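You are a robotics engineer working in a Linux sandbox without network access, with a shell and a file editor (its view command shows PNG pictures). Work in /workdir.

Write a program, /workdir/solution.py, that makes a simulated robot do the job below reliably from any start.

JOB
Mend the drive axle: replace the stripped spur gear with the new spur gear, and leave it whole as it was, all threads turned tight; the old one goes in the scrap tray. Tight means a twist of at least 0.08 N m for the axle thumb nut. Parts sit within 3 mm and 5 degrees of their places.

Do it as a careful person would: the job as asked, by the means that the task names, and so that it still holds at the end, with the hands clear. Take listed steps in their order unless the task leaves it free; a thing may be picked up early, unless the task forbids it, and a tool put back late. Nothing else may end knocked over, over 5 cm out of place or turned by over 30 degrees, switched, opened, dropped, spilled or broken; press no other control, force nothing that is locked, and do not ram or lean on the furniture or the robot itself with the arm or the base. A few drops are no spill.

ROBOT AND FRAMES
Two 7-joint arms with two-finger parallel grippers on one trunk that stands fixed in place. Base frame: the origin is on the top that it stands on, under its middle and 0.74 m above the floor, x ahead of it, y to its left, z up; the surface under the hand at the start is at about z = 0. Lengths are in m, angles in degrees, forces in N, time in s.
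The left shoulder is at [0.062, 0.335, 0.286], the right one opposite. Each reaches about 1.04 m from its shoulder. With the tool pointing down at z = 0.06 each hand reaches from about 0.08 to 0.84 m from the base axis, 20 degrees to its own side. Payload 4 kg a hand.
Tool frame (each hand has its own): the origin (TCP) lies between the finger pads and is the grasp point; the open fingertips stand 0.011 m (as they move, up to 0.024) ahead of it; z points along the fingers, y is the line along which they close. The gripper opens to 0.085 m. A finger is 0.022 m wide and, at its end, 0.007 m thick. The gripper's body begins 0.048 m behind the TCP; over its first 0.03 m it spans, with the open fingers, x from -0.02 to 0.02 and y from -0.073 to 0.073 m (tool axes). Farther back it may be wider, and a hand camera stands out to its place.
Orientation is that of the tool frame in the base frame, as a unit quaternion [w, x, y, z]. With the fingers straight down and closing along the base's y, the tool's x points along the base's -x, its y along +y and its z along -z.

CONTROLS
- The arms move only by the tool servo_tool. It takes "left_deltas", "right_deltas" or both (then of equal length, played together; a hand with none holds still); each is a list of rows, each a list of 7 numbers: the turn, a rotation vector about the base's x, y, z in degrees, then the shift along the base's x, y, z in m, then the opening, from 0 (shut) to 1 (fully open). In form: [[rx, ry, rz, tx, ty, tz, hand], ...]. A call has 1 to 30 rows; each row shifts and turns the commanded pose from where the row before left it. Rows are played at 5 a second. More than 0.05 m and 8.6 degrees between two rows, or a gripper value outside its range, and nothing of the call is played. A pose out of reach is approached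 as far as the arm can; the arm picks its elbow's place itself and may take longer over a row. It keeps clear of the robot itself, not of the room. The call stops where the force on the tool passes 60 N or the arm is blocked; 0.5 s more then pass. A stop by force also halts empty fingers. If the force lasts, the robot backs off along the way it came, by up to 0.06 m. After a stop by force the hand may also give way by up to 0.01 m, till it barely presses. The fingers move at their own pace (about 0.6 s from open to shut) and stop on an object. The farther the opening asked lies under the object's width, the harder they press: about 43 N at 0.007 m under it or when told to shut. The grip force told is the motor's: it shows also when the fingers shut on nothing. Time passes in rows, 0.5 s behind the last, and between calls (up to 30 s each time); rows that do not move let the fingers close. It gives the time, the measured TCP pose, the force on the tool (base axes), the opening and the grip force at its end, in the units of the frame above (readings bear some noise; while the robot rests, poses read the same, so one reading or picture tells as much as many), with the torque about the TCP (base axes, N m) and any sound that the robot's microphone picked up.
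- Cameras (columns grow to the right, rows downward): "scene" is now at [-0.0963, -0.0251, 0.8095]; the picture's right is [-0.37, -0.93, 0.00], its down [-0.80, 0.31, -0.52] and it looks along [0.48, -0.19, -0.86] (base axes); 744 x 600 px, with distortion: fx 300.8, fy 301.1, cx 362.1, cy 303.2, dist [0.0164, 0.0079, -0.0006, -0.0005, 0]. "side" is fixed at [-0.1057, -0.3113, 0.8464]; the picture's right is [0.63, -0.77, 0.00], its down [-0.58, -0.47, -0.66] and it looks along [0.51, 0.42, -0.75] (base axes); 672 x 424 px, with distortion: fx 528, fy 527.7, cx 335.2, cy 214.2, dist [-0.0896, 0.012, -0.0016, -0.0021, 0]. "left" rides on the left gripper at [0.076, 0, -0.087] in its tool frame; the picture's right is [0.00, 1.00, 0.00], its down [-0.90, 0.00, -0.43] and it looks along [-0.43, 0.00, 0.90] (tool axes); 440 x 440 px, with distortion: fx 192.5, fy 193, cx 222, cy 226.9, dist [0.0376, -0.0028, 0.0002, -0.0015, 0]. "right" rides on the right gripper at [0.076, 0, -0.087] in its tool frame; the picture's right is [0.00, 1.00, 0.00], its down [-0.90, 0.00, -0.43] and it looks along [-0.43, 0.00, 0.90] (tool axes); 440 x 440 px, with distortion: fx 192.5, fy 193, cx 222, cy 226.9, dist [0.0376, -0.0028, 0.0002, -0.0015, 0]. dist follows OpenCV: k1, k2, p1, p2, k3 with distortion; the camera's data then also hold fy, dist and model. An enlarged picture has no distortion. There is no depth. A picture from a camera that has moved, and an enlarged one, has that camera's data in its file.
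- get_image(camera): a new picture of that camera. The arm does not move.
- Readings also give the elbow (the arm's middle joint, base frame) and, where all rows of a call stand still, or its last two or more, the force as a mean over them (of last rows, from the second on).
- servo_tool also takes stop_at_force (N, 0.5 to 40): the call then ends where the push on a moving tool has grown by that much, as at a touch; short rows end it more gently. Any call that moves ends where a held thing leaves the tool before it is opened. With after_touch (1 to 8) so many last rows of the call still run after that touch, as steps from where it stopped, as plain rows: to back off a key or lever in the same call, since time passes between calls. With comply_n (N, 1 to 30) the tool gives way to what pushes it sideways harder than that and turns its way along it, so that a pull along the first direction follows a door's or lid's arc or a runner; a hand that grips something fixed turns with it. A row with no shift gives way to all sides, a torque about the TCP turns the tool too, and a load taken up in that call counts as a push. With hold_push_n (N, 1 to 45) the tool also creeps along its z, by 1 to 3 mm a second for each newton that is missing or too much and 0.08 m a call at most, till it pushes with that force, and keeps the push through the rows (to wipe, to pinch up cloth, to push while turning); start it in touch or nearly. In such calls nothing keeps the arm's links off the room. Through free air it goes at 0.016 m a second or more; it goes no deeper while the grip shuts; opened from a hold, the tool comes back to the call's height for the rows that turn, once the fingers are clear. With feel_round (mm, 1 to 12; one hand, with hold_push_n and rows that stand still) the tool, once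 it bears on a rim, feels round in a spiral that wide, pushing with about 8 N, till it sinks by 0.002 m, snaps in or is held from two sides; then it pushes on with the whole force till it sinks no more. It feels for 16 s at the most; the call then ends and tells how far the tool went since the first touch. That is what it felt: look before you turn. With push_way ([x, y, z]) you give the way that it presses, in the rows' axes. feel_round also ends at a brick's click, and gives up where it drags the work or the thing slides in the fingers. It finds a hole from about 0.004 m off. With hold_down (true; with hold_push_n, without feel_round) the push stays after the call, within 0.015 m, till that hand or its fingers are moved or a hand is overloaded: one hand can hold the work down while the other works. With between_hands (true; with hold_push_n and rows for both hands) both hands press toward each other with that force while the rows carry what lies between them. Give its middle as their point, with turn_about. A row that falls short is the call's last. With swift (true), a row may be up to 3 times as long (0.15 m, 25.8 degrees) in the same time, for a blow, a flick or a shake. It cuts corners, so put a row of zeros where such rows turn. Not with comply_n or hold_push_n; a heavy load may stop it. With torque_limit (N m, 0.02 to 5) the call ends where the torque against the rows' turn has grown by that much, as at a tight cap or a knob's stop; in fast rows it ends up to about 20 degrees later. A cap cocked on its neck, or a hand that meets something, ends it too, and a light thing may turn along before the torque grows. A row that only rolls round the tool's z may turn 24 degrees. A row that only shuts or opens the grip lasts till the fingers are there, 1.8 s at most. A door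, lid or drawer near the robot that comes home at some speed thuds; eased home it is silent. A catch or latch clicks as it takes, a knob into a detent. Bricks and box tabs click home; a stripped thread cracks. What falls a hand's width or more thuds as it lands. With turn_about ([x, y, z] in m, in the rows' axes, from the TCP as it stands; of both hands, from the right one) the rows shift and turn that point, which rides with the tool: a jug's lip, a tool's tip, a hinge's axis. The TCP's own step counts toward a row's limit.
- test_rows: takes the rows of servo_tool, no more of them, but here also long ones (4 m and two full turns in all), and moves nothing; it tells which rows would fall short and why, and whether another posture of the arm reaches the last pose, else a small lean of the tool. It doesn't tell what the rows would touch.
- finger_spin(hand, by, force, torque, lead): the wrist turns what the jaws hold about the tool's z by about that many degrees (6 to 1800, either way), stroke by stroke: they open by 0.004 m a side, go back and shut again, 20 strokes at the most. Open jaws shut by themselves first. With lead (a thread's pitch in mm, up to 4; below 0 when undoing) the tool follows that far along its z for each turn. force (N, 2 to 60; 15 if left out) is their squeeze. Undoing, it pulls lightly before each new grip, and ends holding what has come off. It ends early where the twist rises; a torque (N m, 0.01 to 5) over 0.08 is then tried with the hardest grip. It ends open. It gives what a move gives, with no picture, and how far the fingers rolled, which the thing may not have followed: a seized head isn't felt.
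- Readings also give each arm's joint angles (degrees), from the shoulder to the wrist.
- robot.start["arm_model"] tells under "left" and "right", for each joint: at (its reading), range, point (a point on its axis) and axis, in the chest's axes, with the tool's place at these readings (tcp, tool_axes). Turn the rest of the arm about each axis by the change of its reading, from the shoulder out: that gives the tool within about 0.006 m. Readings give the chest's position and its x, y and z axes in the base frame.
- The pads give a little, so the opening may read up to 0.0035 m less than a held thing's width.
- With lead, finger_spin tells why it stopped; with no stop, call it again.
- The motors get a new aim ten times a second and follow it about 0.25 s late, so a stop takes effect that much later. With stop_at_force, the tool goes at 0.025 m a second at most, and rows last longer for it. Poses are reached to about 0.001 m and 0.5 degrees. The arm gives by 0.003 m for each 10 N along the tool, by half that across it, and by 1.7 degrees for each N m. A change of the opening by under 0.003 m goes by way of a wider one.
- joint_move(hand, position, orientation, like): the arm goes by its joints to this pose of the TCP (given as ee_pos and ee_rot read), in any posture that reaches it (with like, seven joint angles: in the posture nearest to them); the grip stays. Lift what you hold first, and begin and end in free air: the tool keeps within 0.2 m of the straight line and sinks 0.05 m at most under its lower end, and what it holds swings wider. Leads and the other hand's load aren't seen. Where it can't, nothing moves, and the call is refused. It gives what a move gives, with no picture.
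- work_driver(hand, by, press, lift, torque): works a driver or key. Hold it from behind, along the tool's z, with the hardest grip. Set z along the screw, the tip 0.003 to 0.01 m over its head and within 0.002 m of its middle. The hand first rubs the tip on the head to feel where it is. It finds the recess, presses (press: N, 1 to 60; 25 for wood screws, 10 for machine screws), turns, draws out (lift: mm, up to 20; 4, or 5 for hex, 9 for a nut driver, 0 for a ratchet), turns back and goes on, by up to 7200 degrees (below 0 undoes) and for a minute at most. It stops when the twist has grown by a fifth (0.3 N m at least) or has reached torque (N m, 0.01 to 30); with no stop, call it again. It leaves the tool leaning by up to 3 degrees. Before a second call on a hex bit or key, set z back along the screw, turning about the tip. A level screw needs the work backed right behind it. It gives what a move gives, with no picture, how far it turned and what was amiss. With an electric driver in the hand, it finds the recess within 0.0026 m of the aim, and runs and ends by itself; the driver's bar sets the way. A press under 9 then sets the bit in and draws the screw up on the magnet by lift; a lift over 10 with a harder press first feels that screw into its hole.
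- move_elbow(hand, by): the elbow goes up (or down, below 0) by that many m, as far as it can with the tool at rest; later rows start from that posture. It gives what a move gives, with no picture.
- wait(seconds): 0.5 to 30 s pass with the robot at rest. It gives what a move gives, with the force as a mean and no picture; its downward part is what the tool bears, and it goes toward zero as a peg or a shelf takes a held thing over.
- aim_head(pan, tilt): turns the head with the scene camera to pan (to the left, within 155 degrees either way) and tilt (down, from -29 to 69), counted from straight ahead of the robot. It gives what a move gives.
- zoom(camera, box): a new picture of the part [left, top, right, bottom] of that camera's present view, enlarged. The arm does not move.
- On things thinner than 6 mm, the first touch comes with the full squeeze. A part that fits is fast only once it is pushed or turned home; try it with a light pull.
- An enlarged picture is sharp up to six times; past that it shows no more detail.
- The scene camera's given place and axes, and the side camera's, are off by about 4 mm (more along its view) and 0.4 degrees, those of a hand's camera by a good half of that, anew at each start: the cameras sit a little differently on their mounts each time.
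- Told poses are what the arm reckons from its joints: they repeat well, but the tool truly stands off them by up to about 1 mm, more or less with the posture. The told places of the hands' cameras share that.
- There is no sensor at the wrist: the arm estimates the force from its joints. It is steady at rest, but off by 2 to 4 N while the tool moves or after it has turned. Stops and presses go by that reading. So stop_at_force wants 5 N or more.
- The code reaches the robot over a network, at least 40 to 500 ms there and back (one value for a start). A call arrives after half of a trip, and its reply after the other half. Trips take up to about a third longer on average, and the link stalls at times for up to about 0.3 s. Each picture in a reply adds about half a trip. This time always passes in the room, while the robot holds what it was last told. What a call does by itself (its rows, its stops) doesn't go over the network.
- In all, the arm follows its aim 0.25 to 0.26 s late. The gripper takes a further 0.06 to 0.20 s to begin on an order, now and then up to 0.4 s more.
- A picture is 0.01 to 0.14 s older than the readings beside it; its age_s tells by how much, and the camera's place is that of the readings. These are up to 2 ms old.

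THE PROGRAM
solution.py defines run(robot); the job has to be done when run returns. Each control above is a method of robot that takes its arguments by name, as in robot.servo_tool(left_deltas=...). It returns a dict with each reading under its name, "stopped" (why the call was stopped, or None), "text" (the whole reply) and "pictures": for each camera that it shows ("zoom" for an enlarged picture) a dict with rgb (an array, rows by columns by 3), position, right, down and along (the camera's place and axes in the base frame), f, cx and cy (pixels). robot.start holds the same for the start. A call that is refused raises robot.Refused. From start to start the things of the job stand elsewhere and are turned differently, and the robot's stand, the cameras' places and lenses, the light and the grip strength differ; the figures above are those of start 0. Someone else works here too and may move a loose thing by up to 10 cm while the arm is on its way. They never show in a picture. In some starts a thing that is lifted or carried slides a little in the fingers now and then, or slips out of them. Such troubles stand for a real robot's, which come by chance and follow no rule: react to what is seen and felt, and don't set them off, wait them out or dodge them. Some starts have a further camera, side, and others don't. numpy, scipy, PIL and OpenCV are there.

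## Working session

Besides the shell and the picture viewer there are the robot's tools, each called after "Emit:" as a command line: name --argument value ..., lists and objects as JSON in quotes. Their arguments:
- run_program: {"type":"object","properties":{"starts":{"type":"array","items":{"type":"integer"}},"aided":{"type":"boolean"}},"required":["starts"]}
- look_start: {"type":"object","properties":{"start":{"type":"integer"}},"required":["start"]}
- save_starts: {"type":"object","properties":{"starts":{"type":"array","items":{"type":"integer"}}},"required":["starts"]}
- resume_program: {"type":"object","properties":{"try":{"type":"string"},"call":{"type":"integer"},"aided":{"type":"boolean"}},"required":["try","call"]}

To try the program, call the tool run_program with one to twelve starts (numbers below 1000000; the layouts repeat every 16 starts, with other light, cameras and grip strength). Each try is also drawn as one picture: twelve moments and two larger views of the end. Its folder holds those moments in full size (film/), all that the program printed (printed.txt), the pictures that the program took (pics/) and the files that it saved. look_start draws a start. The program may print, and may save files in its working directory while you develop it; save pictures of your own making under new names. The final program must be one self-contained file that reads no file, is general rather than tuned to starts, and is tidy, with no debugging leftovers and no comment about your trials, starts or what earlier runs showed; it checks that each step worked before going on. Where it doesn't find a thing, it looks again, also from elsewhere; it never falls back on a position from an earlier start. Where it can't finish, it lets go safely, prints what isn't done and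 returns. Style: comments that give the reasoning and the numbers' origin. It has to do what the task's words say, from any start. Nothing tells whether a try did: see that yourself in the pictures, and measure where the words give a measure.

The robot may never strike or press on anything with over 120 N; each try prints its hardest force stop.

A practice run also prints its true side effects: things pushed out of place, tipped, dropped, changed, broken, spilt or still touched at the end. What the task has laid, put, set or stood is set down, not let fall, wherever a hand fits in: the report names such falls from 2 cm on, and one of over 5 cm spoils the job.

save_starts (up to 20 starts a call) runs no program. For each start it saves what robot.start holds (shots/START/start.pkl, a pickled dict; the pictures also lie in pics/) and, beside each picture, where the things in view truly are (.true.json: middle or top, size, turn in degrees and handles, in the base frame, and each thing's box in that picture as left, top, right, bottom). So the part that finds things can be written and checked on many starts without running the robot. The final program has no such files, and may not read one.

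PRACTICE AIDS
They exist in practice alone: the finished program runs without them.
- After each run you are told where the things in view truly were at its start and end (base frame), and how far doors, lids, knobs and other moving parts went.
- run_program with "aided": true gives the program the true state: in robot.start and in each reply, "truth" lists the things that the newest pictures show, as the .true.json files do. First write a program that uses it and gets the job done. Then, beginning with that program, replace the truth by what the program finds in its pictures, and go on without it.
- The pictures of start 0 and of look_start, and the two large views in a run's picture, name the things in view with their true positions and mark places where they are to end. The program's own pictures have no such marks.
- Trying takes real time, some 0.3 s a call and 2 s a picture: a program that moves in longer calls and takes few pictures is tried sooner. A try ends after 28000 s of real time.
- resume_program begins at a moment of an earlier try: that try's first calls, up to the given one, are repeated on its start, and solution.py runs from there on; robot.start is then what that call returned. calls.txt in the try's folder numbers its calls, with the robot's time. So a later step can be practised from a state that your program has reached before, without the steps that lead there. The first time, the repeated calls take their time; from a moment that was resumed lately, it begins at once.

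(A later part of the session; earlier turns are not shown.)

Emit:
run_program --starts '[16,17,21,23,24,25,26,27,28,29,30,31]' --aided true

```text
start 16: the program ran to its end; ended at 1088 s after 434 calls; force stops 0; side effects: none; picture: runs/018_start16/film.png
truly, at the start (base frame, m): new spur gear middle [0.26, 0.032, 0.005], turned 86.0 degrees; foam wheel middle [0.377, -0.07, 0.089], turned -90.0 degrees; thrust cone middle [0.377, -0.07, 0.109], turned -90.0 degrees; axle thumb nut middle [0.377, -0.07, 0.122], turned -90.0 degrees; stripped spur gear middle [0.377, -0.07, 0.055], turned -90.0 degrees; scrap top [0.397, 0.095, 0.004], turned -87.0 degrees; scrap tray middle [0.397, 0.095, 0.013], turned -87.0 degrees; drive axle leaflet middle [0.609, -0.025, 0.133], turned -98.0 degrees; upper wishbone middle [0.38, 0.296, 0.004], turned -94.0 degrees; cross brace middle [0.462, 0.32, 0.004], turned -85.0 degrees; bumper plate middle [0.514, 0.355, 0.004], turned -93.0 degrees; lower wishbone middle [0.293, 0.326, 0.023], turned -87.0 degrees; kingpin spring middle [0.452, 0.395, 0.006], turned -90.0 degrees; right steering block middle [0.378, 0.386, 0.009], turned -95.0 degrees
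truly, at the end (base frame, m): new spur gear middle [0.377, -0.07, 0.055], turned 90.0 degrees; foam wheel middle [0.378, -0.07, 0.089], turned -90.0 degrees; thrust cone middle [0.377, -0.069, 0.109], turned -90.0 degrees; axle thumb nut middle [0.377, -0.07, 0.122], turned -112.0 degrees; stripped spur gear middle [0.395, 0.097, 0.009], turned -13.0 degrees; scrap top [0.397, 0.095, 0.004], turned -87.0 degrees; scrap tray middle [0.397, 0.095, 0.013], turned -87.0 degrees; upper wishbone middle [0.38, 0.296, 0.004], turned -94.0 degrees; lower wishbone middle [0.293, 0.326, 0.023], turned -87.0 degrees; cross brace middle [0.462, 0.32, 0.004], turned -85.0 degrees; drive axle leaflet middle [0.609, -0.025, 0.133], turned -98.0 degrees; right steering block middle [0.378, 0.386, 0.009], turned -95.0 degrees; riser block middle [0.292, 0.41, 0.004], turned -86.0 degrees; kingpin spring middle [0.452, 0.395, 0.006], turned -90.0 degrees; bumper plate middle [0.514, 0.355, 0.004], turned -93.0 degrees; thumb nut middle [0.277, 0.465, 0.006], turned -90.0 degrees
The axle is mended and the stripped gear lies in the scrap tray.

start 17: the program ran to its end; ended at 963 s after 437 calls; force stops 0; side effects: none; picture: runs/018_start17/film.png
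truly, at the start (base frame, m): new spur gear middle [0.275, -0.211, 0.005], turned 56.0 degrees; drive hub middle [0.277, -0.07, 0.07], turned -90.0 degrees; foam wheel middle [0.277, -0.07, 0.089], turned -90.0 degrees; thrust cone middle [0.277, -0.07, 0.109], turned -90.0 degrees; axle thumb nut middle [0.277, -0.07, 0.122], turned -90.0 degrees; stripped spur gear middle [0.277, -0.07, 0.055], turned -90.0 degrees; scrap top [0.297, 0.095, 0.004], turned -87.0 degrees; drive axle leaflet middle [0.512, -0.142, 0.133], turned -86.0 degrees; scrap tray middle [0.297, 0.095, 0.013], turned -87.0 degrees
truly, at the end (base frame, m): new spur gear middle [0.277, -0.07, 0.055], turned 45.0 degrees; drive hub middle [0.277, -0.07, 0.07], turned -91.0 degrees; foam wheel middle [0.276, -0.069, 0.089], turned -91.0 degrees; thrust cone middle [0.277, -0.07, 0.109], turned -91.0 degrees; axle thumb nut middle [0.277, -0.07, 0.122], turned -122.0 degrees; stripped spur gear middle [0.297, 0.099, 0.009], turned -73.0 degrees; scrap top [0.297, 0.095, 0.004], turned -87.0 degrees; scrap tray middle [0.297, 0.095, 0.013], turned -87.0 degrees; upper wishbone middle [0.28, 0.296, 0.004], turned -94.0 degrees; lower wishbone middle [0.193, 0.326, 0.023], turned -87.0 degrees; cross brace middle [0.362, 0.32, 0.004], turned -85.0 degrees; right steering block middle [0.278, 0.386, 0.009], turned -95.0 degrees; bumper plate middle [0.414, 0.355, 0.004], turned -93.0 degrees; kingpin spring middle [0.352, 0.395, 0.006], turned -90.0 degrees; riser block middle [0.192, 0.41, 0.004], turned -86.0 degrees; thumb nut middle [0.177, 0.465, 0.006], turned -90.0 degrees
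The axle is mended and the stripped gear lies in the scrap tray.

start 21: the program ran to its end; ended at 996 s after 422 calls; force stops 0; side effects: none; picture: runs/018_start21/film.png
truly, at the start (base frame, m): new spur gear middle [0.436, -0.196, 0.005], turned 55.0 degrees; foam wheel middle [0.377, -0.12, 0.089], turned -90.0 degrees; thrust cone middle [0.377, -0.12, 0.109], turned -90.0 degrees; axle thumb nut middle [0.377, -0.12, 0.122], turned -90.0 degrees; stripped spur gear middle [0.377, -0.12, 0.055], turned -90.0 degrees; scrap top [0.397, 0.045, 0.004], turned -87.0 degrees; drive axle leaflet middle [0.601, -0.053, 0.133], turned -95.0 degrees; scrap tray middle [0.397, 0.045, 0.013], turned -87.0 degrees; upper wishbone middle [0.38, 0.246, 0.004], turned -94.0 degrees; cross brace middle [0.462, 0.27, 0.004], turned -85.0 degrees; bumper plate middle [0.514, 0.305, 0.004], turned -93.0 degrees; lower wishbone middle [0.293, 0.276, 0.023], turned -87.0 degrees
truly, at the end (base frame, m): new spur gear middle [0.377, -0.12, 0.055], turned 135.0 degrees; foam wheel middle [0.378, -0.12, 0.089], turned -90.0 degrees; thrust cone middle [0.377, -0.12, 0.109], turned -89.0 degrees; axle thumb nut middle [0.377, -0.12, 0.122], turned 155.0 degrees; stripped spur gear middle [0.398, 0.046, 0.009], turned -75.0 degrees; scrap top [0.397, 0.045, 0.004], turned -87.0 degrees; scrap tray middle [0.397, 0.045, 0.013], turned -87.0 degrees; upper wishbone middle [0.38, 0.246, 0.004], turned -94.0 degrees; lower wishbone middle [0.293, 0.276, 0.023], turned -87.0 degrees; cross brace middle [0.462, 0.27, 0.004], turned -85.0 degrees; drive axle leaflet middle [0.601, -0.053, 0.133], turned -95.0 degrees; right steering block middle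 [0.378, 0.336, 0.009], turned -95.0 degrees; riser block middle [0.292, 0.36, 0.004], turned -86.0 degrees; kingpin spring middle [0.452, 0.345, 0.006], turned -90.0 degrees; bumper plate middle [0.514, 0.305, 0.004], turned -93.0 degrees; thumb nut middle [0.277, 0.415, 0.006], turned -90.0 degrees
The axle is mended and the stripped gear lies in the scrap tray.

start 23: the program ran to its end; ended at 1006 s after 417 calls; force stops 0; side effects: none; picture: runs/018_start23/film.png
truly, at the start (base frame, m): new spur gear middle [0.363, -0.112, 0.005], turned 64.0 degrees; foam wheel middle [0.277, -0.07, 0.089], turned -90.0 degrees; thrust cone middle [0.277, -0.07, 0.109], turned -90.0 degrees; axle thumb nut middle [0.277, -0.07, 0.122], turned -90.0 degrees; stripped spur gear middle [0.277, -0.07, 0.055], turned -90.0 degrees; scrap top [0.297, 0.095, 0.004], turned -87.0 degrees; drive axle leaflet middle [0.532, -0.16, 0.133], turned -86.0 degrees; scrap tray middle [0.297, 0.095, 0.013], turned -87.0 degrees
truly, at the end (base frame, m): new spur gear middle [0.277, -0.07, 0.055], turned 45.0 degrees; foam wheel middle [0.277, -0.07, 0.089], turned -90.0 degrees; thrust cone middle [0.277, -0.07, 0.109], turned -90.0 degrees; axle thumb nut middle [0.277, -0.07, 0.122], turned -121.0 degrees; stripped spur gear middle [0.297, 0.097, 0.009], turned -74.0 degrees; scrap top [0.297, 0.095, 0.004], turned -87.0 degrees; scrap tray middle [0.297, 0.095, 0.013], turned -87.0 degrees; upper wishbone middle [0.28, 0.296, 0.004], turned -94.0 degrees; lower wishbone middle [0.193, 0.326, 0.023], turned -87.0 degrees; cross brace middle [0.362, 0.32, 0.004], turned -85.0 degrees; right steering block middle [0.278, 0.386, 0.009], turned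 -95.0 degrees; kingpin spring middle [0.352, 0.395, 0.006], turned -90.0 degrees; bumper plate middle [0.414, 0.355, 0.004], turned -93.0 degrees; riser block middle [0.192, 0.41, 0.004], turned -86.0 degrees; thumb nut middle [0.177, 0.465, 0.006], turned -90.0 degrees
The axle is mended and the stripped gear lies in the scrap tray.

start 24: the program ran to its end; ended at 1000 s after 471 calls; force stops 0; side effects: none; picture: runs/018_start24/film.png
truly, at the start (base frame, m): new spur gear middle [0.384, -0.107, 0.005], turned 16.0 degrees; foam wheel middle [0.277, -0.07, 0.089], turned -90.0 degrees; thrust cone middle [0.277, -0.07, 0.109], turned -90.0 degrees; axle thumb nut middle [0.277, -0.07, 0.122], turned -90.0 degrees; stripped spur gear middle [0.277, -0.07, 0.055], turned -90.0 degrees; scrap top [0.297, 0.095, 0.004], turned -87.0 degrees; drive axle leaflet middle [0.532, -0.098, 0.133], turned -91.0 degrees; scrap tray middle [0.297, 0.095, 0.013], turned -87.0 degrees; upper wishbone middle [0.28, 0.296, 0.004], turned -94.0 degrees; cross brace middle [0.362, 0.32, 0.004], turned -85.0 degrees; bumper plate middle [0.414, 0.355, 0.004], turned -93.0 degrees; lower wishbone middle [0.193, 0.326, 0.023], turned -87.0 degrees; kingpin spring middle [0.352, 0.395, 0.006], turned -90.0 degrees
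truly, at the end (base frame, m): new spur gear middle [0.277, -0.07, 0.055], turned 43.0 degrees; foam wheel middle [0.278, -0.069, 0.089], turned -90.0 degrees; thrust cone middle [0.277, -0.07, 0.109], turned -91.0 degrees; axle thumb nut middle [0.277, -0.07, 0.122], turned 134.0 degrees; stripped spur gear middle [0.299, 0.097, 0.009], turned -13.0 degrees; scrap top [0.297, 0.095, 0.004], turned -87.0 degrees; scrap tray middle [0.297, 0.095, 0.013], turned -87.0 degrees; upper wishbone middle [0.28, 0.296, 0.004], turned -94.0 degrees; lower wishbone middle [0.193, 0.326, 0.023], turned -87.0 degrees; cross brace middle [0.362, 0.32, 0.004], turned -85.0 degrees; right steering block middle [0.278, 0.386, 0.009], turned -95.0 degrees; riser block middle [0.192, 0.41, 0.004], turned -86.0 degrees; kingpin spring middle [0.352, 0.395, 0.006], turned -90.0 degrees; bumper plate middle [0.414, 0.355, 0.004], turned -93.0 degrees; thumb nut middle [0.177, 0.465, 0.006], turned -90.0 degrees; drive axle leaflet middle [0.532, -0.098, 0.133], turned -91.0 degrees
Trying again: the arm did not get there (stopped in row 14 (left hand): the held thing left the tool; the commanded pose is now the measured one).
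The axle is mended and the stripped gear lies in the scrap tray.

start 25: the program ran to its end; ended at 1098 s after 464 calls; force stops 0; side effects: none; picture: runs/018_start25/film.png
truly, at the start (base frame, m): new spur gear middle [0.191, -0.159, 0.005], turned 93.0 degrees; foam wheel middle [0.277, -0.07, 0.089], turned -90.0 degrees; thrust cone middle [0.277, -0.07, 0.109], turned -90.0 degrees; axle thumb nut middle [0.277, -0.07, 0.122], turned -90.0 degrees; stripped spur gear middle [0.277, -0.07, 0.055], turned -90.0 degrees; scrap top [0.297, 0.095, 0.004], turned -87.0 degrees; drive axle leaflet middle [0.517, -0.06, 0.133], turned -95.0 degrees; scrap tray middle [0.297, 0.095, 0.013], turned -87.0 degrees; cross brace middle [0.362, 0.32, 0.004], turned -85.0 degrees; upper wishbone middle [0.28, 0.296, 0.004], turned -94.0 degrees; bumper plate middle [0.414, 0.355, 0.004], turned -93.0 degrees
truly, at the end (base frame, m): new spur gear middle [0.277, -0.07, 0.055], turned 87.0 degrees; foam wheel middle [0.277, -0.071, 0.089], turned -91.0 degrees; thrust cone middle [0.277, -0.07, 0.109], turned -91.0 degrees; axle thumb nut middle [0.277, -0.07, 0.122], turned -122.0 degrees; stripped spur gear middle [0.298, 0.093, 0.009], turned -59.0 degrees; scrap top [0.297, 0.095, 0.004], turned -87.0 degrees; scrap tray middle [0.297, 0.095, 0.013], turned -87.0 degrees; upper wishbone middle [0.28, 0.296, 0.004], turned -94.0 degrees; lower wishbone middle [0.193, 0.326, 0.023], turned -87.0 degrees; cross brace middle [0.362, 0.32, 0.004], turned -85.0 degrees; right steering block middle [0.278, 0.386, 0.009], turned -95.0 degrees; kingpin spring middle [0.352, 0.395, 0.006], turned -90.0 degrees; riser block middle [0.192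, 0.41, 0.004], turned -86.0 degrees; bumper plate middle [0.414, 0.355, 0.004], turned -93.0 degrees; drive axle leaflet middle [0.517, -0.06, 0.133], turned -95.0 degrees; thumb nut middle [0.177, 0.465, 0.006], turned -90.0 degrees
Trying again: the arm did not get there (stopped in row 7 (left hand): the held thing left the tool; the commanded pose is now the measured one).
The axle is mended and the stripped gear lies in the scrap tray.

start 26: the program ran to its end; ended at 972 s after 425 calls; force stops 0; side effects: none; picture: runs/018_start26/film.png
truly, at the start (base frame, m): new spur gear middle [0.256, -0.064, 0.005], turned -128.0 degrees; foam wheel middle [0.377, -0.07, 0.089], turned -90.0 degrees; thrust cone middle [0.377, -0.07, 0.109], turned -90.0 degrees; axle thumb nut middle [0.377, -0.07, 0.122], turned -90.0 degrees; stripped spur gear middle [0.377, -0.07, 0.055], turned -90.0 degrees; scrap top [0.397, 0.095, 0.004], turned -87.0 degrees; scrap tray middle [0.397, 0.095, 0.013], turned -87.0 degrees; drive axle leaflet middle [0.604, -0.051, 0.133], turned -82.0 degrees; upper wishbone middle [0.38, 0.296, 0.004], turned -94.0 degrees; lower wishbone middle [0.293, 0.326, 0.023], turned -87.0 degrees
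truly, at the end (base frame, m): new spur gear middle [0.377, -0.07, 0.055], turned -137.0 degrees; foam wheel middle [0.377, -0.071, 0.089], turned -89.0 degrees; thrust cone middle [0.377, -0.07, 0.109], turned -88.0 degrees; axle thumb nut middle [0.377, -0.07, 0.122], turned 158.0 degrees; stripped spur gear middle [0.4, 0.096, 0.009], turned -72.0 degrees; scrap top [0.397, 0.095, 0.004], turned -87.0 degrees; scrap tray middle [0.397, 0.095, 0.013], turned -87.0 degrees; upper wishbone middle [0.38, 0.296, 0.004], turned -94.0 degrees; lower wishbone middle [0.293, 0.326, 0.023], turned -87.0 degrees; cross brace middle [0.462, 0.32, 0.004], turned -85.0 degrees; right steering block middle [0.378, 0.386, 0.009], turned -95.0 degrees; drive axle leaflet middle [0.604, -0.051, 0.133], turned -82.0 degrees; riser block middle [0.292, 0.41, 0.004], turned -86.0 degrees; kingpin spring middle [0.452, 0.395, 0.006], turned -90.0 degrees; bumper plate middle [0.514, 0.355, 0.004], turned -93.0 degrees; thumb nut middle [0.277, 0.465, 0.006], turned -90.0 degrees
The axle is mended and the stripped gear lies in the scrap tray.

start 27: the program ran to its end; ended at 967 s after 447 calls; force stops 0; side effects: none; picture: runs/018_start27/film.png
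truly, at the start (base frame, m): new spur gear middle [0.216, -0.323, 0.005], turned -113.0 degrees; foam wheel middle [0.277, -0.17, 0.089], turned -90.0 degrees; thrust cone middle [0.277, -0.17, 0.109], turned -90.0 degrees; axle thumb nut middle [0.277, -0.17, 0.122], turned -90.0 degrees; stripped spur gear middle [0.277, -0.17, 0.055], turned -90.0 degrees; scrap top [0.297, -0.005, 0.004], turned -87.0 degrees; drive axle leaflet middle [0.515, -0.221, 0.133], turned -85.0 degrees; scrap tray middle [0.297, -0.005, 0.013], turned -87.0 degrees
truly, at the end (base frame, m): new spur gear middle [0.277, -0.17, 0.055], turned -135.0 degrees; foam wheel middle [0.277, -0.171, 0.089], turned -90.0 degrees; thrust cone middle [0.277, -0.17, 0.109], turned -90.0 degrees; axle thumb nut middle [0.277, -0.17, 0.122], turned -157.0 degrees; stripped spur gear middle [0.297, -0.004, 0.009], turned -137.0 degrees; scrap top [0.297, -0.005, 0.004], turned -87.0 degrees; scrap tray middle [0.297, -0.005, 0.013], turned -87.0 degrees; upper wishbone middle [0.28, 0.196, 0.004], turned -94.0 degrees; lower wishbone middle [0.193, 0.226, 0.023], turned -87.0 degrees; cross brace middle [0.362, 0.22, 0.004], turned -85.0 degrees; right steering block middle [0.278, 0.286, 0.009], turned -95.0 degrees; bumper plate middle [0.414, 0.255, 0.004], turned -93.0 degrees; kingpin spring middle [0.352, 0.295, 0.006], turned -90.0 degrees; riser block middle [0.192, 0.31, 0.004], turned -86.0 degrees; thumb nut middle [0.177, 0.365, 0.006], turned -90.0 degrees; drive axle leaflet middle [0.515, -0.221, 0.133], turned -85.0 degrees
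The axle is mended and the stripped gear lies in the scrap tray.

start 28: the program ran to its end; ended at 969 s after 427 calls; force stops 0; side effects: none; picture: runs/018_start28/film.png
truly, at the start (base frame, m): new spur gear middle [0.304, -0.244, 0.005], turned 160.0 degrees; foam wheel middle [0.277, -0.12, 0.089], turned -90.0 degrees; thrust cone middle [0.277, -0.12, 0.109], turned -90.0 degrees; axle thumb nut middle [0.277, -0.12, 0.122], turned -90.0 degrees; stripped spur gear middle [0.277, -0.12, 0.055], turned -90.0 degrees; scrap top [0.183, -0.185, 0.004], turned -164.0 degrees; drive axle leaflet middle [0.538, -0.105, 0.133], turned -93.0 degrees; blue pit towel middle [0.291, -0.687, 0.021], its own corners [[0.255, -0.649, 0.001], [0.205, -0.758, 0.002], [0.441, -0.692, 0.001], [0.302, -0.578, 0.001]], 26% lying open
truly, at the end (base frame, m): new spur gear middle [0.277, -0.12, 0.055], turned -179.0 degrees; foam wheel middle [0.276, -0.12, 0.089], turned -90.0 degrees; thrust cone middle [0.277, -0.12, 0.109], turned -91.0 degrees; axle thumb nut middle [0.277, -0.12, 0.122], turned -172.0 degrees; stripped spur gear middle [0.182, -0.183, 0.009], turned -88.0 degrees; scrap top [0.183, -0.185, 0.004], turned -164.0 degrees; scrap tray middle [0.183, -0.185, 0.013], turned -164.0 degrees; drive axle leaflet middle [0.538, -0.105, 0.133], turned -93.0 degrees
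The axle is mended and the stripped gear lies in the scrap tray.

start 29: the program ran to its end; ended at 975 s after 440 calls; force stops 0; side effects: none; picture: runs/018_start29/film.png
truly, at the start (base frame, m): new spur gear middle [0.25, -0.065, 0.005], turned -175.0 degrees; foam wheel middle [0.377, -0.07, 0.089], turned -90.0 degrees; thrust cone middle [0.377, -0.07, 0.109], turned -90.0 degrees; axle thumb nut middle [0.377, -0.07, 0.122], turned -90.0 degrees; stripped spur gear middle [0.377, -0.07, 0.055], turned -90.0 degrees; scrap top [0.397, 0.095, 0.004], turned -87.0 degrees; scrap tray middle [0.397, 0.095, 0.013], turned -87.0 degrees; drive axle leaflet middle [0.619, -0.162, 0.133], turned -97.0 degrees; upper wishbone middle [0.38, 0.296, 0.004], turned -94.0 degrees; cross brace middle [0.462, 0.32, 0.004], turned -85.0 degrees; bumper plate middle [0.514, 0.355, 0.004], turned -93.0 degrees; lower wishbone middle [0.293, 0.326, 0.023], turned -87.0 degrees; kingpin spring middle [0.452, 0.395, 0.006], turned -90.0 degrees; right steering block middle [0.378, 0.386, 0.009], turned -95.0 degrees; riser block middle [0.292, 0.41, 0.004], turned -86.0 degrees
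truly, at the end (base frame, m): new spur gear middle [0.377, -0.07, 0.055], turned -180.0 degrees; foam wheel middle [0.376, -0.071, 0.089], turned -90.0 degrees; thrust cone middle [0.377, -0.07, 0.109], turned -88.0 degrees; axle thumb nut middle [0.377, -0.07, 0.122], turned -112.0 degrees; stripped spur gear middle [0.397, 0.094, 0.009], turned -13.0 degrees; scrap top [0.397, 0.095, 0.004], turned -87.0 degrees; scrap tray middle [0.397, 0.095, 0.013], turned -87.0 degrees; upper wishbone middle [0.38, 0.296, 0.004], turned -94.0 degrees; lower wishbone middle [0.293, 0.326, 0.023], turned -87.0 degrees; cross brace middle [0.462, 0.32, 0.004], turned -85.0 degrees; right steering block middle [0.378, 0.386, 0.009], turned -95.0 degrees; riser block middle [0.292, 0.41, 0.004], turned -86.0 degrees; kingpin spring middle [0.452, 0.395, 0.006], turned -90.0 degrees; bumper plate middle [0.514, 0.355, 0.004], turned -93.0 degrees; thumb nut middle [0.277, 0.465, 0.006], turned -90.0 degrees
The axle is mended and the stripped gear lies in the scrap tray.

start 30: the program ran to its end; ended at 1198 s after 445 calls; force stops 0; side effects: none; picture: runs/018_start30/film.png
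truly, at the start (base frame, m): new spur gear middle [0.317, -0.078, 0.005], turned -38.0 degrees; foam wheel middle [0.175, 0.005, 0.089], turned -45.0 degrees; thrust cone middle [0.175, 0.005, 0.109], turned -45.0 degrees; axle thumb nut middle [0.175, 0.005, 0.122], turned -45.0 degrees; stripped spur gear middle [0.175, 0.005, 0.055], turned -45.0 degrees; scrap top [0.124, -0.085, 0.004], turned 37.0 degrees; drive axle leaflet middle [0.34, 0.172, 0.133], turned -44.0 degrees; blue pit towel middle [0.585, -0.386, 0.021], its own corners [[0.533, -0.385, 0.001], [0.574, -0.498, 0.002], [0.695, -0.284, 0.001], [0.517, -0.302, 0.001]], 26% lying open
truly, at the end (base frame, m): new spur gear middle [0.175, 0.005, 0.055], turned -45.0 degrees; foam wheel middle [0.176, 0.005, 0.089], turned -45.0 degrees; thrust cone middle [0.175, 0.005, 0.109], turned -45.0 degrees; axle thumb nut middle [0.175, 0.005, 0.122], turned -162.0 degrees; stripped spur gear middle [0.125, -0.082, 0.009], turned -86.0 degrees; scrap top [0.124, -0.085, 0.004], turned 37.0 degrees; scrap tray middle [0.124, -0.085, 0.013], turned 37.0 degrees; drive axle leaflet middle [0.34, 0.172, 0.133], turned -44.0 degrees; upper wishbone middle [-0.082, 0.266, 0.004], turned -49.0 degrees
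The axle is mended and the stripped gear lies in the scrap tray.

start 31: the program ran to its end; ended at 967 s after 440 calls; force stops 0; side effects: none; picture: runs/018_start31/film.png
truly, at the start (base frame, m): new spur gear middle [0.198, -0.213, 0.005], turned -38.0 degrees; foam wheel middle [0.277, -0.07, 0.089], turned -90.0 degrees; thrust cone middle [0.277, -0.07, 0.109], turned -90.0 degrees; axle thumb nut middle [0.277, -0.07, 0.122], turned -90.0 degrees; stripped spur gear middle [0.277, -0.07, 0.055], turned -90.0 degrees; scrap top [0.297, 0.095, 0.004], turned -87.0 degrees; drive axle leaflet middle [0.491, -0.081, 0.133], turned -88.0 degrees; scrap tray middle [0.297, 0.095, 0.013], turned -87.0 degrees
truly, at the end (base frame, m): new spur gear middle [0.277, -0.07, 0.055], turned -45.0 degrees; foam wheel middle [0.276, -0.071, 0.089], turned -90.0 degrees; thrust cone middle [0.277, -0.07, 0.109], turned -90.0 degrees; axle thumb nut middle [0.277, -0.07, 0.122], turned -123.0 degrees; stripped spur gear middle [0.297, 0.097, 0.009], turned -89.0 degrees; scrap top [0.297, 0.095, 0.004], turned -87.0 degrees; scrap tray middle [0.297, 0.095, 0.013], turned -87.0 degrees; upper wishbone middle [0.28, 0.296, 0.004], turned -94.0 degrees; lower wishbone middle [0.194, 0.326, 0.023], turned -87.0 degrees; cross brace middle [0.362, 0.32, 0.004], turned -85.0 degrees; right steering block middle [0.278, 0.386, 0.009], turned -95.0 degrees; riser block middle [0.192, 0.41, 0.004], turned -86.0 degrees; kingpin spring middle [0.352, 0.395, 0.006], turned -90.0 degrees; bumper plate middle [0.414, 0.355, 0.004], turned -93.0 degrees; drive axle leaflet middle [0.491, -0.081, 0.133], turned -88.0 degrees
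The axle is mended and the stripped gear lies in the scrap tray.
```

```bash
cd /workdir; ls; wc -l src/*; cat dev/build.py
```

```text
dev
pics
runs
shots
solution.py
src
start0
   89 src/00_head.py
   97 src/10_shapes.py
  228 src/20_view.py
  211 src/30_arm.py
  131 src/40_bench.py
  677 src/50_job.py
 1433 total
import glob,sys,re
s=''.join(open(f).read() for f in sorted(glob.glob('/workdir/src/*.py')))
if 'final' in sys.argv: s=re.sub(r'(?m)^\s*LOG\(.*\n','',s) if 0 else ''.join(l for l in s.splitlines(True) if not l.lstrip().startswith('LOG('))
else:
    s+=open('/workdir/dev/shim.py').read()
    for f in sys.argv[1:]: s+='\n'+open(f).read()
open('/workdir/solution.py','w').write(s);compile(s,'solution.py','exec');print(s.count('\n'),'lines')
```

```bash
cd /workdir; cat src/00_head.py src/10_shapes.py
```

```text
"""Mend the drive axle: swap the stripped spur gear for the new one.

The axle stands upright in a clamp.  Its leaflet gives the order from below: spur gear,
drive hub, foam wheel, thrust cone, thumb nut.  One arm takes the parts off, stands them
on free bench, lays the old gear in the scrap tray and builds the axle up again.

All parts are bodies of revolution, so one tool finds them everywhere: the edges that a
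part would show in some pose are matched with the edges in enlarged pictures.  Lengths
are in metres and angles in degrees, but the parts' drawings are in millimetres.
"""
import math
from collections import namedtuple
from functools import cache

import cv2
import numpy as np
from scipy import ndimage
from scipy.optimize import least_squares
from scipy.spatial.transform import Rotation

MM = 0.001
X, Y, Z = np.eye(3)
UPRIGHT = np.eye(3)


class Trouble(Exception):
    """A step did not work; the state of the job must be looked at anew."""


class OutOfReach(Trouble):
    """No way of holding the hand gets it there."""


class Pose(namedtuple("Pose", "axes origin")):
    def place(self, points):
        return points @ self.axes.T + self.origin

    def then(self, other):
        return Pose(self.axes @ other.axes, self.place(other.origin))

    def inverse(self):
        return Pose(self.axes.T, -self.origin @ self.axes)

    def shifted(self, by):
        return Pose(self.axes, self.origin + by)

    def at_height(self, z):
        return Pose(self.axes, at(self.origin, z))


def turn(axis, degrees=1.0):
    return Rotation.from_rotvec(np.asarray(axis, float) * degrees, degrees=True).as_matrix()


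def rotvec(matrix):
    return Rotation.from_matrix(matrix).as_rotvec(degrees=True)


def heading(vector):
    return math.degrees(math.atan2(vector[1], vector[0]))


def wrap(angle, period=360.0):
    return (angle + period / 2) % period - period / 2


def at(point, z):
    return np.array([point[0], point[1], z], float)


def apart(a, b):
    """Distance as seen from above."""
    return math.hypot(a[0] - b[0], a[1] - b[1])


def swing(a, b):
    """The angle between two poses."""
    return np.linalg.norm(rotvec(a.axes @ b.axes.T))


def tilt_of(axes):
    return math.degrees(math.acos(np.clip(axes[2, 2], -1, 1)))


def fingertip(opening):
    """How far the fingertips stand ahead of the TCP (gauged against the bench top)."""
    return float(np.interp(opening, [0.017, 0.027, 0.048, 0.060, 0.085],
                           [0.0244, 0.0241, 0.0220, 0.0194, 0.0113]))


# ---------------------------------------------------------------- the parts' shapes

class Shape:
    """A body of revolution about z, with its foot at z = 0.

    outlines: closed (radius, height) polygons of its cross-section;
    rings: (radius, height, weight) of the circles that show as edges;
    spots: (count, pitch radius, radius, height) of a circle of holes or dots.
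    """
    CELL = 0.1 * MM

    def __init__(self, outlines, rings, spots=()):
        self.outlines, self.rings, self.spots = outlines, list(rings), list(spots)
        corners = np.concatenate(outlines) * MM
        self.radius, self.height = corners.max(axis=0)
        self.hull = np.array([r * turn(Z, angle)[0] + z * Z for r, z in corners for angle in range(0, 360, 15)])
        self.period = 360.0 / spots[0][0] if spots else None
        solid = np.zeros((int(self.height / self.CELL) + 3, int(self.radius / self.CELL) + 3), np.uint8)
        for outline in outlines:
            cv2.fillPoly(solid, [np.round(np.array(outline) * MM / self.CELL).astype(np.int32)], 1)
        solid[0] = 0
        self.solid = cv2.erode(solid, np.ones((5, 5), np.uint8))  # an edge must not hide itself
        circles = [(0.0, 0.0, r, z, weight, int(16 + 2.5 * r)) for r, z, weight in rings]
        for count, pitch, r, z in spots:
            circles += [(pitch * math.cos(a), pitch * math.sin(a), r, z, 1.0, 14)
                        for a in np.arange(count) * 2 * math.pi / count]
        points, tangents, weights = [], [], []
        for x, y, r, z, weight, count in circles:
            a = np.arange(count) * 2 * math.pi / count
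            points.append(np.stack([x + r * np.cos(a), y + r * np.sin(a), z + 0 * a], 1) * MM)
            tangents.append(np.stack([-np.sin(a), np.cos(a), 0 * a], 1))
            weights.append(np.full(count, weight))
        self.circles = [np.concatenate(v) for v in (points, tangents, weights)]
        # Outlines run up their outer side, so the rising stretches are the outer walls.
        self.walls = [np.array([*a, *b]) * MM for outline in outlines
                      for a, b in zip(outline, outline[1:]) if b[1] - a[1] > 3]

    def edges(self, eye):
        """Points, tangents and weights of the edges that an eye at this place sees."""
        points, tangents, weights = ([v] for v in self.circles)
        # Seen from the side, the rings fall onto a few lines, which must not count many times over.
        above = abs(eye[2] - self.height / 2) / np.linalg.norm(eye)
        weights[0] = weights[0] * np.clip(2 * above, 0.25, 1)
        for r0, z0, r1, z1 in self.walls:
            slope = (r1 - r0) / (z1 - z0)
            grazing = (r0 + slope * (eye[2] - z0)) / max(math.hypot(eye[0], eye[1]), 1e-6)
            if abs(grazing) >= 1:
                continue
            z = np.linspace(z0, z1, int(5 + (z1 - z0) / (2 * MM)))[1:-1]
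            r = r0 + slope * (z - z0)
            for side in (-1, 1):
                a = math.atan2(eye[1], eye[0]) + side * math.acos(grazing)
                points.append(np.stack([r * math.cos(a), r * math.sin(a), z], 1))
                tangents.append(np.tile([slope * math.cos(a), slope * math.sin(a), 1.0], (len(z), 1)))
                weights.append(np.ones(len(z)))
        points, tangents, weights = (np.concatenate(v) for v in (points, tangents, weights))
        rays = eye - points
        rays /= np.linalg.norm(rays, axis=1, keepdims=True)
        steps = np.geomspace(0.5 * MM, self.height + 2 * self.radius, 50)
        probes = points[:, None] + rays[:, None] * steps[:, None]
        rows = np.clip(probes[..., 2] / self.CELL, 0, len(self.solid) - 1).astype(int)
        columns = np.minimum(np.hypot(probes[..., 0], probes[..., 1]) / self.CELL, self.solid.shape[1] - 1)
        seen = ~self.solid[rows, columns.astype(int)].any(axis=1)
        return points[seen], tangents[seen], weights[seen]


def stacked(shown, hiding=()):
    """One shape from (shape, height) pairs on one axis; those hiding show no rings."""
    outlines = [[(r, z + lift / MM) for r, z in outline]
                for shape, lift in [*shown, *hiding] for outline in shape.outlines]
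    rings = [(r, z + lift / MM, weight) for shape, lift in shown for r, z, weight in shape.rings]
    spots = [(*spot[:3], spot[3] + lift / MM) for shape, lift in shown for spot in shape.spots]
    whole = Shape(outlines, rings, spots)
    whole.walls = [wall + [0, lift, 0, lift] for shape, lift in shown for wall in shape.walls]
    return whole


# The drawings were measured in rectified close-ups of the parts.
NUT_SHAPE = Shape([[(6.9, 0), (6.9, 2.5), (8.8, 2.5), (8.8, 11), (2.95, 11), (2.95, 0)]],
                  [(8.8, 11, 1), (2.9, 11, 2), (8.8, 2.5, 1), (6.8, 0.1, 1.5), (2.95, 0, 1.5)])
CONE_SHAPE = Shape([[(8, 0), (8, 8.8), (5.55, 13.8), (3.5, 13.8), (3.5, 0)]],
                   [(5.53, 13.8, 1.5), (3.52, 13.4, 1.5), (8.03, 0.1, 1), (3.5, 0, 1.5)])
WHEEL_SHAPE = Shape([[(25.9, 0), (25.9, 33.9), (16.5, 33.9), (16.5, 29.9), (5.9, 29.9), (5.9, 0)]],
                    [(18.05, 33.9, 1.5), (16.5, 33.9, 0.7), (5.9, 29.8, 1.5), (25.5, 33.1, 0.3),
                     (25.95, 1.6, 0.5), (18.05, 0, 1.5), (5.9, 0, 1.5)], [(6, 12.8, 2.3, 29.9)])
HUB_SHAPE = Shape([[(14, 0), (14, 2.4), (13.5, 3), (9, 3), (9, 11.4), (8.5, 12), (5.5, 12), (5.5, 18.3),
                    (5, 19), (4, 19), (3.5, 18.5), (3.5, 0)]],
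                  [(13.9, 0.1, 1), (14, 2.4, 1), (13.5, 3.1, 0.4), (9, 3.1, 0.4), (9, 11.4, 0.8), (8.5, 11.9, 0.4),
                   (5.5, 12.3, 0.4), (5.5, 18.3, 1), (5, 19, 0.5), (3.5, 18.5, 2), (3.5, 0, 1.5)])
GEAR_SHAPE = Shape([[(23.5, 0), (23.5, 9.6), (3.6, 9.6), (3.6, 0)]],
                   [(3.6, 9.6, 1.5), (3.6, 0, 1.5)], [(8, 18, 2.1, 9.6), (8, 18, 2.1, 0)])
# From afar the teeth blur into a plain rim.
FAR_GEAR_SHAPE = Shape(GEAR_SHAPE.outlines, GEAR_SHAPE.rings + [(23.5, 10, 1), (23.5, 0, 1)], GEAR_SHAPE.spots)
SHAFT_SHAPE = Shape([[(3.17, 50), (3.17, 111), (2.4, 112), (2.4, 124.5), (1.7, 126), (0, 126), (0, 50)]],
                    [(1.7, 126, 1), (2.4, 112, 1)])
AXLE_SHAPE = stacked([(WHEEL_SHAPE, 0.072), (NUT_SHAPE, 0.1162)], [(CONE_SHAPE, 0.102)])
```

```bash
cd /workdir; cat src/20_view.py
```

```text
# ---------------------------------------------------------------- pictures and edge fits

Fit = namedtuple("Fit", "pose match")  # match: the share of the expected edges that are there


class View:
    """An enlarged picture (these have no distortion) with its camera's pose."""

    def __init__(self, picture, tool=None, opening=0.0):
        self.rgb = picture["rgb"]
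        self.size = np.array(self.rgb.shape[1::-1])
        self.f, self.centre = picture["f"], np.array([picture["cx"], picture["cy"]])
        self.told = camera_pose(picture)
        self.axes, self.eye = self.told
        self.tool, self.opening = tool, opening
        # In logarithms an edge is as strong in the hand's shadow as in full light.
        smooth = cv2.GaussianBlur(np.log(self.rgb.astype(np.float32) + 25), (0, 0), 1.0)
        self.gx, self.gy = (cv2.Sobel(smooth, cv2.CV_32F, *way, scale=0.125) for way in ((1, 0), (0, 1)))
        xx, yy, xy = (self.gx ** 2).sum(2), (self.gy ** 2).sum(2), (self.gx * self.gy).sum(2)
        self.strength = np.sqrt(xx + yy)
        self.grain = max(3.0 * float(np.median(self.strength)), 0.008)
        # The edges' doubled angle ignores which side is the brighter; clutter sums to nothing.
        self.field = np.dstack([xx - yy, 2 * xy]) / (xx + yy + self.grain ** 2)[..., None]

    def correct(self, mount):
        """Apply the mount's error: a shift in mm and a turn in degrees, in the camera's axes."""
        self.eye = self.told.origin + self.told.axes @ mount[:3] * MM
        self.axes = self.told.axes @ turn(mount[3:])
        return self

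    def marks(self, before=None):
        """The pixels with an edge; given the same view from earlier on, only those with a new one."""
        old = 0 if before is None else cv2.dilate(before.strength, np.ones((3, 3), np.uint8))
        return self.strength > max(self.grain, 0.02) + 1.5 * old

    def pixels(self, points):
        local = (points - self.eye) @ self.axes
        return self.f * local[..., :2] / np.maximum(local[..., 2:], 1e-3) + self.centre

    def on_level(self, pixels, z):
        """Where the rays of these pixels meet the level z."""
        flat = (np.asarray(pixels, float) - self.centre) / self.f
        rays = np.concatenate([flat, np.ones_like(flat[..., :1])], -1) @ self.axes.T
        return self.eye + rays * (z - self.eye[2]) / np.minimum(rays[..., 2:], -1e-3)

    def shows(self, points):
        """Which points lie in the picture and are not behind this camera's own fingers."""
        pixels = self.pixels(points)
        shown = ((pixels > 3) & (pixels < self.size - 4)).all(axis=-1)
        if self.tool is not None:
            eye = (self.eye - self.tool.origin) @ self.tool.axes
            rays = (points - self.eye) @ self.tool.axes + 1e-9
            pad, tip = self.opening / 2 - 0.4 * MM, fingertip(self.opening)
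            boxes = [[(-0.022, -0.075, -0.08), (0.022, 0.075, -0.046)]]
            for side in (-1, 1):
                boxes.append([(-0.012, side * pad, -0.05), (0.012, side * (pad + 0.009), tip + MM)])
                boxes.append([(-0.015, side * (pad + 0.006), -0.05), (0.015, side * (pad + 0.03), tip - 0.017)])
            for box in np.array(boxes):
                cuts = np.array([(corner - eye) / rays for corner in box])
                enters, leaves = cuts.min(axis=0).max(axis=-1), cuts.max(axis=0).min(axis=-1)
                shown &= (enters > leaves) | (enters > 1)
        return shown

    def expected(self, shape, pose):
        """The shape's edges in this picture: its own points, pixels, normals and weights."""
        own, tangents, weights = shape.edges((self.eye - pose.origin) @ pose.axes)
        points = pose.place(own)
        pixels = self.pixels(points)
        along = self.pixels(points + 1e-4 * tangents @ pose.axes.T) - pixels
        normals = along[:, ::-1] * [1, -1] / (np.linalg.norm(along, axis=1, keepdims=True) + 1e-12)
        shown = self.shows(points)
        shown &= shown.mean() > 0.5  # a scrap of a shape would match almost anywhere
        return own[shown], pixels[shown], normals[shown], weights[shown]

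    def nearest_edges(self, pixels, normals, reach):
        """Along each normal: how far off the likeliest edge lies, and how clear it is (0 to 1)."""
        offsets = np.arange(-reach - 1, reach + 1.1, 0.5)
        probes = (pixels[:, None] + normals[:, None] * offsets[:, None]).astype(np.float32)
        gx, gy = (cv2.remap(g, probes, None, cv2.INTER_LINEAR) for g in (self.gx, self.gy))
        across = ((gx * normals[:, :1, None] + gy * normals[:, 1:, None]) ** 2).sum(2)
        total = (gx ** 2 + gy ** 2).sum(2)
        clear = (across / (total + self.grain ** 2) * across / (total + 1e-12))[:, 1:-1]
        before, here, after = across[:, :-2], across[:, 1:-1], across[:, 2:]
        clear = clear * ((here >= before) & (here > after))
        best = np.argmax(clear * here ** 0.15 * np.exp(-0.7 * (offsets[1:-1] / reach) ** 2), axis=1)
        before, here, after, clear = (v[np.arange(len(best)), best] for v in (before, here, after, clear))
        vertex = np.clip(0.5 * (after - before) / (2 * here - before - after + 1e-12), -1, 1)
        return offsets[1:-1][best] + 0.5 * vertex, clear

    def match(self, shape, pose):
        _, pixels, normals, weights = self.expected(shape, pose)
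        if len(pixels) < 20:
            return 0.0
        return float(np.average(self.nearest_edges(pixels, normals, 1.0)[1], weights=weights))

    def sweep(self, shape, pose, reach, blur=1.5):
        """Slide the shape's edges over the picture by up to reach pixels: best score and shift."""
        _, pixels, normals, weights = self.expected(shape, pose)
        if len(pixels) < 20:
            return -1.0, np.zeros(2)
        cells = np.round(pixels).astype(int)
        low, high = cells.min(axis=0) - 5, cells.max(axis=0) + 6
        doubled = np.stack([normals[:, 0] ** 2 - normals[:, 1] ** 2, 2 * normals.prod(axis=1)], 1)
        template = np.zeros((*(high - low)[::-1], 2), np.float32)
        np.add.at(template, tuple((cells - low).T[::-1]), doubled * (weights / weights.sum())[:, None])
        reach = int(reach)
        cut = np.float32([[1, 0, reach - low[0]], [0, 1, reach - low[1]]])
        window = cv2.warpAffine(self.field, cut, tuple(int(n) for n in high - low + 2 * reach))
        scores = cv2.matchTemplate(window, cv2.GaussianBlur(template, (0, 0), blur), cv2.TM_CCORR)
        _, score, _, where = cv2.minMaxLoc(scores)
        return score, np.array(where, float) - reach


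def refine(shape, views, place, spread, reaches=(6, 4, 2.5, 2)):
    """Fit the numbers x, from zero on, so that the shape at place(x) meets the pictures' edges.

    spread says how large each number may be expected to be; it holds those that the
    pictures leave open.  Returns the fit and x.
    """
    spread = np.array(spread, float)
    x = np.zeros(len(spread))
    for reach in reaches:
        pose, found = place(x), []
        for view in views:
            own, pixels, normals, weights = view.expected(shape, pose)
            if len(own) >= 20:
                offsets, clear = view.nearest_edges(pixels, normals, reach)
                found.append((view, own, pixels + normals * offsets[:, None], normals, weights * clear))

        def misses(x):
            pose, rows = place(x), [x / spread]
            for view, own, edge, normals, weights in found:
                miss = ((view.pixels(pose.place(own)) - edge) * normals).sum(axis=1)
                # Cauchy's loss: an edge that belongs to something else pulls little.
                rows.append(np.sign(miss) * np.sqrt(2 * weights * np.log1p((3 * miss / reach) ** 2)))
            return np.concatenate(rows)

        x = least_squares(misses, x, max_nfev=8).x
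    pose = place(x)
    return Fit(pose, float(np.mean([view.match(shape, pose) for view in views]))), x


def spins(shape, pose, step):
    """The pose turned about its own axis through all that looks different."""
    angles = np.arange(0, shape.period, step) if shape.period else [0.0]
    return [Pose(pose.axes @ turn(Z, angle), pose.origin) for angle in angles]


def middle_of(shape, pose):
    return pose.origin + pose.axes[:, 2] * shape.height / 2


def resting(shape, axes, point):
    """The shape with these axes, lying on the level of a point and with its middle over it."""
    middle = axes[:, 2] * shape.height / 2
    return Pose(axes, point - at(middle, (shape.hull @ axes[2]).min()))


def slide_to_match(shape, view, poses, reach, level=True):
    """For each pose its best place within reach, on its level or else at its depth; the best first."""
    ranked = []
    for pose in poses:
        mark = pose.origin + pose.axes @ shape.edges((view.eye - pose.origin) @ pose.axes)[0].mean(axis=0)
        score, shift = view.sweep(shape, pose, reach * view.f / np.linalg.norm(mark - view.eye))
        if level:
            moved = view.on_level(view.pixels(mark) + shift, mark[2]) - mark
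        else:
            moved = view.axes[:, :2] @ shift * ((mark - view.eye) @ view.axes[:, 2]) / view.f
        ranked.append(Fit(pose.shifted(moved), score))
    return sorted(ranked, key=lambda fit: -fit.match)


def locate(shape, view, pose, reach, level=True, lean=0.01):
    """Find a shape near a pose, resting on that level or else free; it may lean by some degrees."""
    poses = [spun.shifted(depth * MM * view.axes[:, 2])
             for depth in ([0] if level else range(-6, 7, 3)) for spun in spins(shape, pose, 4.0)]
    pose = slide_to_match(shape, view, poses, reach, level)[0].pose
    # Perspective changes with the place, so a second, short sweep follows.
    pose = slide_to_match(shape, view, spins(shape, pose, 3.0), min(reach, 3 * MM), level)[0].pose
    frame = UPRIGHT if level else pose.axes
    return refine(shape, [view], lambda x: Pose(turn(frame @ x[3:]) @ pose.axes, pose.origin + x[:3] * MM),
                  [3, 3, 0.01 if level else 3, lean, lean, 5])[0]


def scan(shape, view, likely=lambda pose: True):
    """Search a whole picture for a shape that stands on the bench where likely(pose) holds."""
    hits = []
    for column in range(60, view.size[0], 110):
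        for row in range(60, view.size[1], 110):
            seed = at(view.on_level([column, row], shape.height), 0)
            if apart(seed, view.eye) < 0.9:
                reach = 70 * np.linalg.norm(seed - view.eye) / view.f
                hits += slide_to_match(shape, view, spins(shape, Pose(UPRIGHT, seed), 10), reach)[:3]
    poses = []
    for pose, _ in sorted(hits, key=lambda fit: -fit.match):
        if len(poses) < 8 and likely(pose) and all(apart(pose.origin, other.origin) > 0.015 for other in poses):
            poses.append(pose)
    return sorted((locate(shape, view, pose, 4 * MM) for pose in poses), key=lambda fit: -fit.match)


def patches(shape, view, mask):
    """Rough poses for a shape, however it lies, at the patches of a mask that are about its size."""
    mask = cv2.morphologyEx(mask.astype(np.uint8), cv2.MORPH_CLOSE, np.ones((5, 5), np.uint8))
    for box in cv2.connectedComponentsWithStats(mask)[2][1:]:
        point = view.on_level(box[:2] + box[2:4] / 2, shape.height / 2)
        narrow, wide = np.sort(box[2:4]) * np.linalg.norm(point - view.eye) / view.f / shape.radius
        if narrow > 0.8 and 1.4 < wide < 5:
            yield Pose(UPRIGHT, at(point, 0))


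def camera_pose(picture):
    axes = np.array([picture["right"], picture["down"], picture["along"]]).T
    return Pose(Rotation.from_matrix(axes).as_matrix(), np.array(picture["position"], float))


def enlarge(robot, camera, lens, point, radius):
    """An enlarged picture of what lies within radius of a point given in the camera's axes."""
    depth = max(point[2], 0.02)
    flat = point[:2] / depth
    square = min(flat @ flat, 3.0)
    k1, k2 = lens.get("dist", (0, 0))[:2]
    size = np.array(lens["rgb"].shape[1::-1])
    half = size * np.clip(lens["f"] * radius * math.sqrt(1 + square) / depth / size.min(), 1 / 12, 1 / 2)
    centre = lens["f"] * flat * (1 + k1 * square + k2 * square ** 2) + [lens["cx"], lens["cy"]]
    centre = np.clip(centre, half, size - half)
    box = [int(edge) for edge in (*(centre - half), *(centre + half))]
    return robot.zoom(camera=camera, box=box)["pictures"]["zoom"]
```

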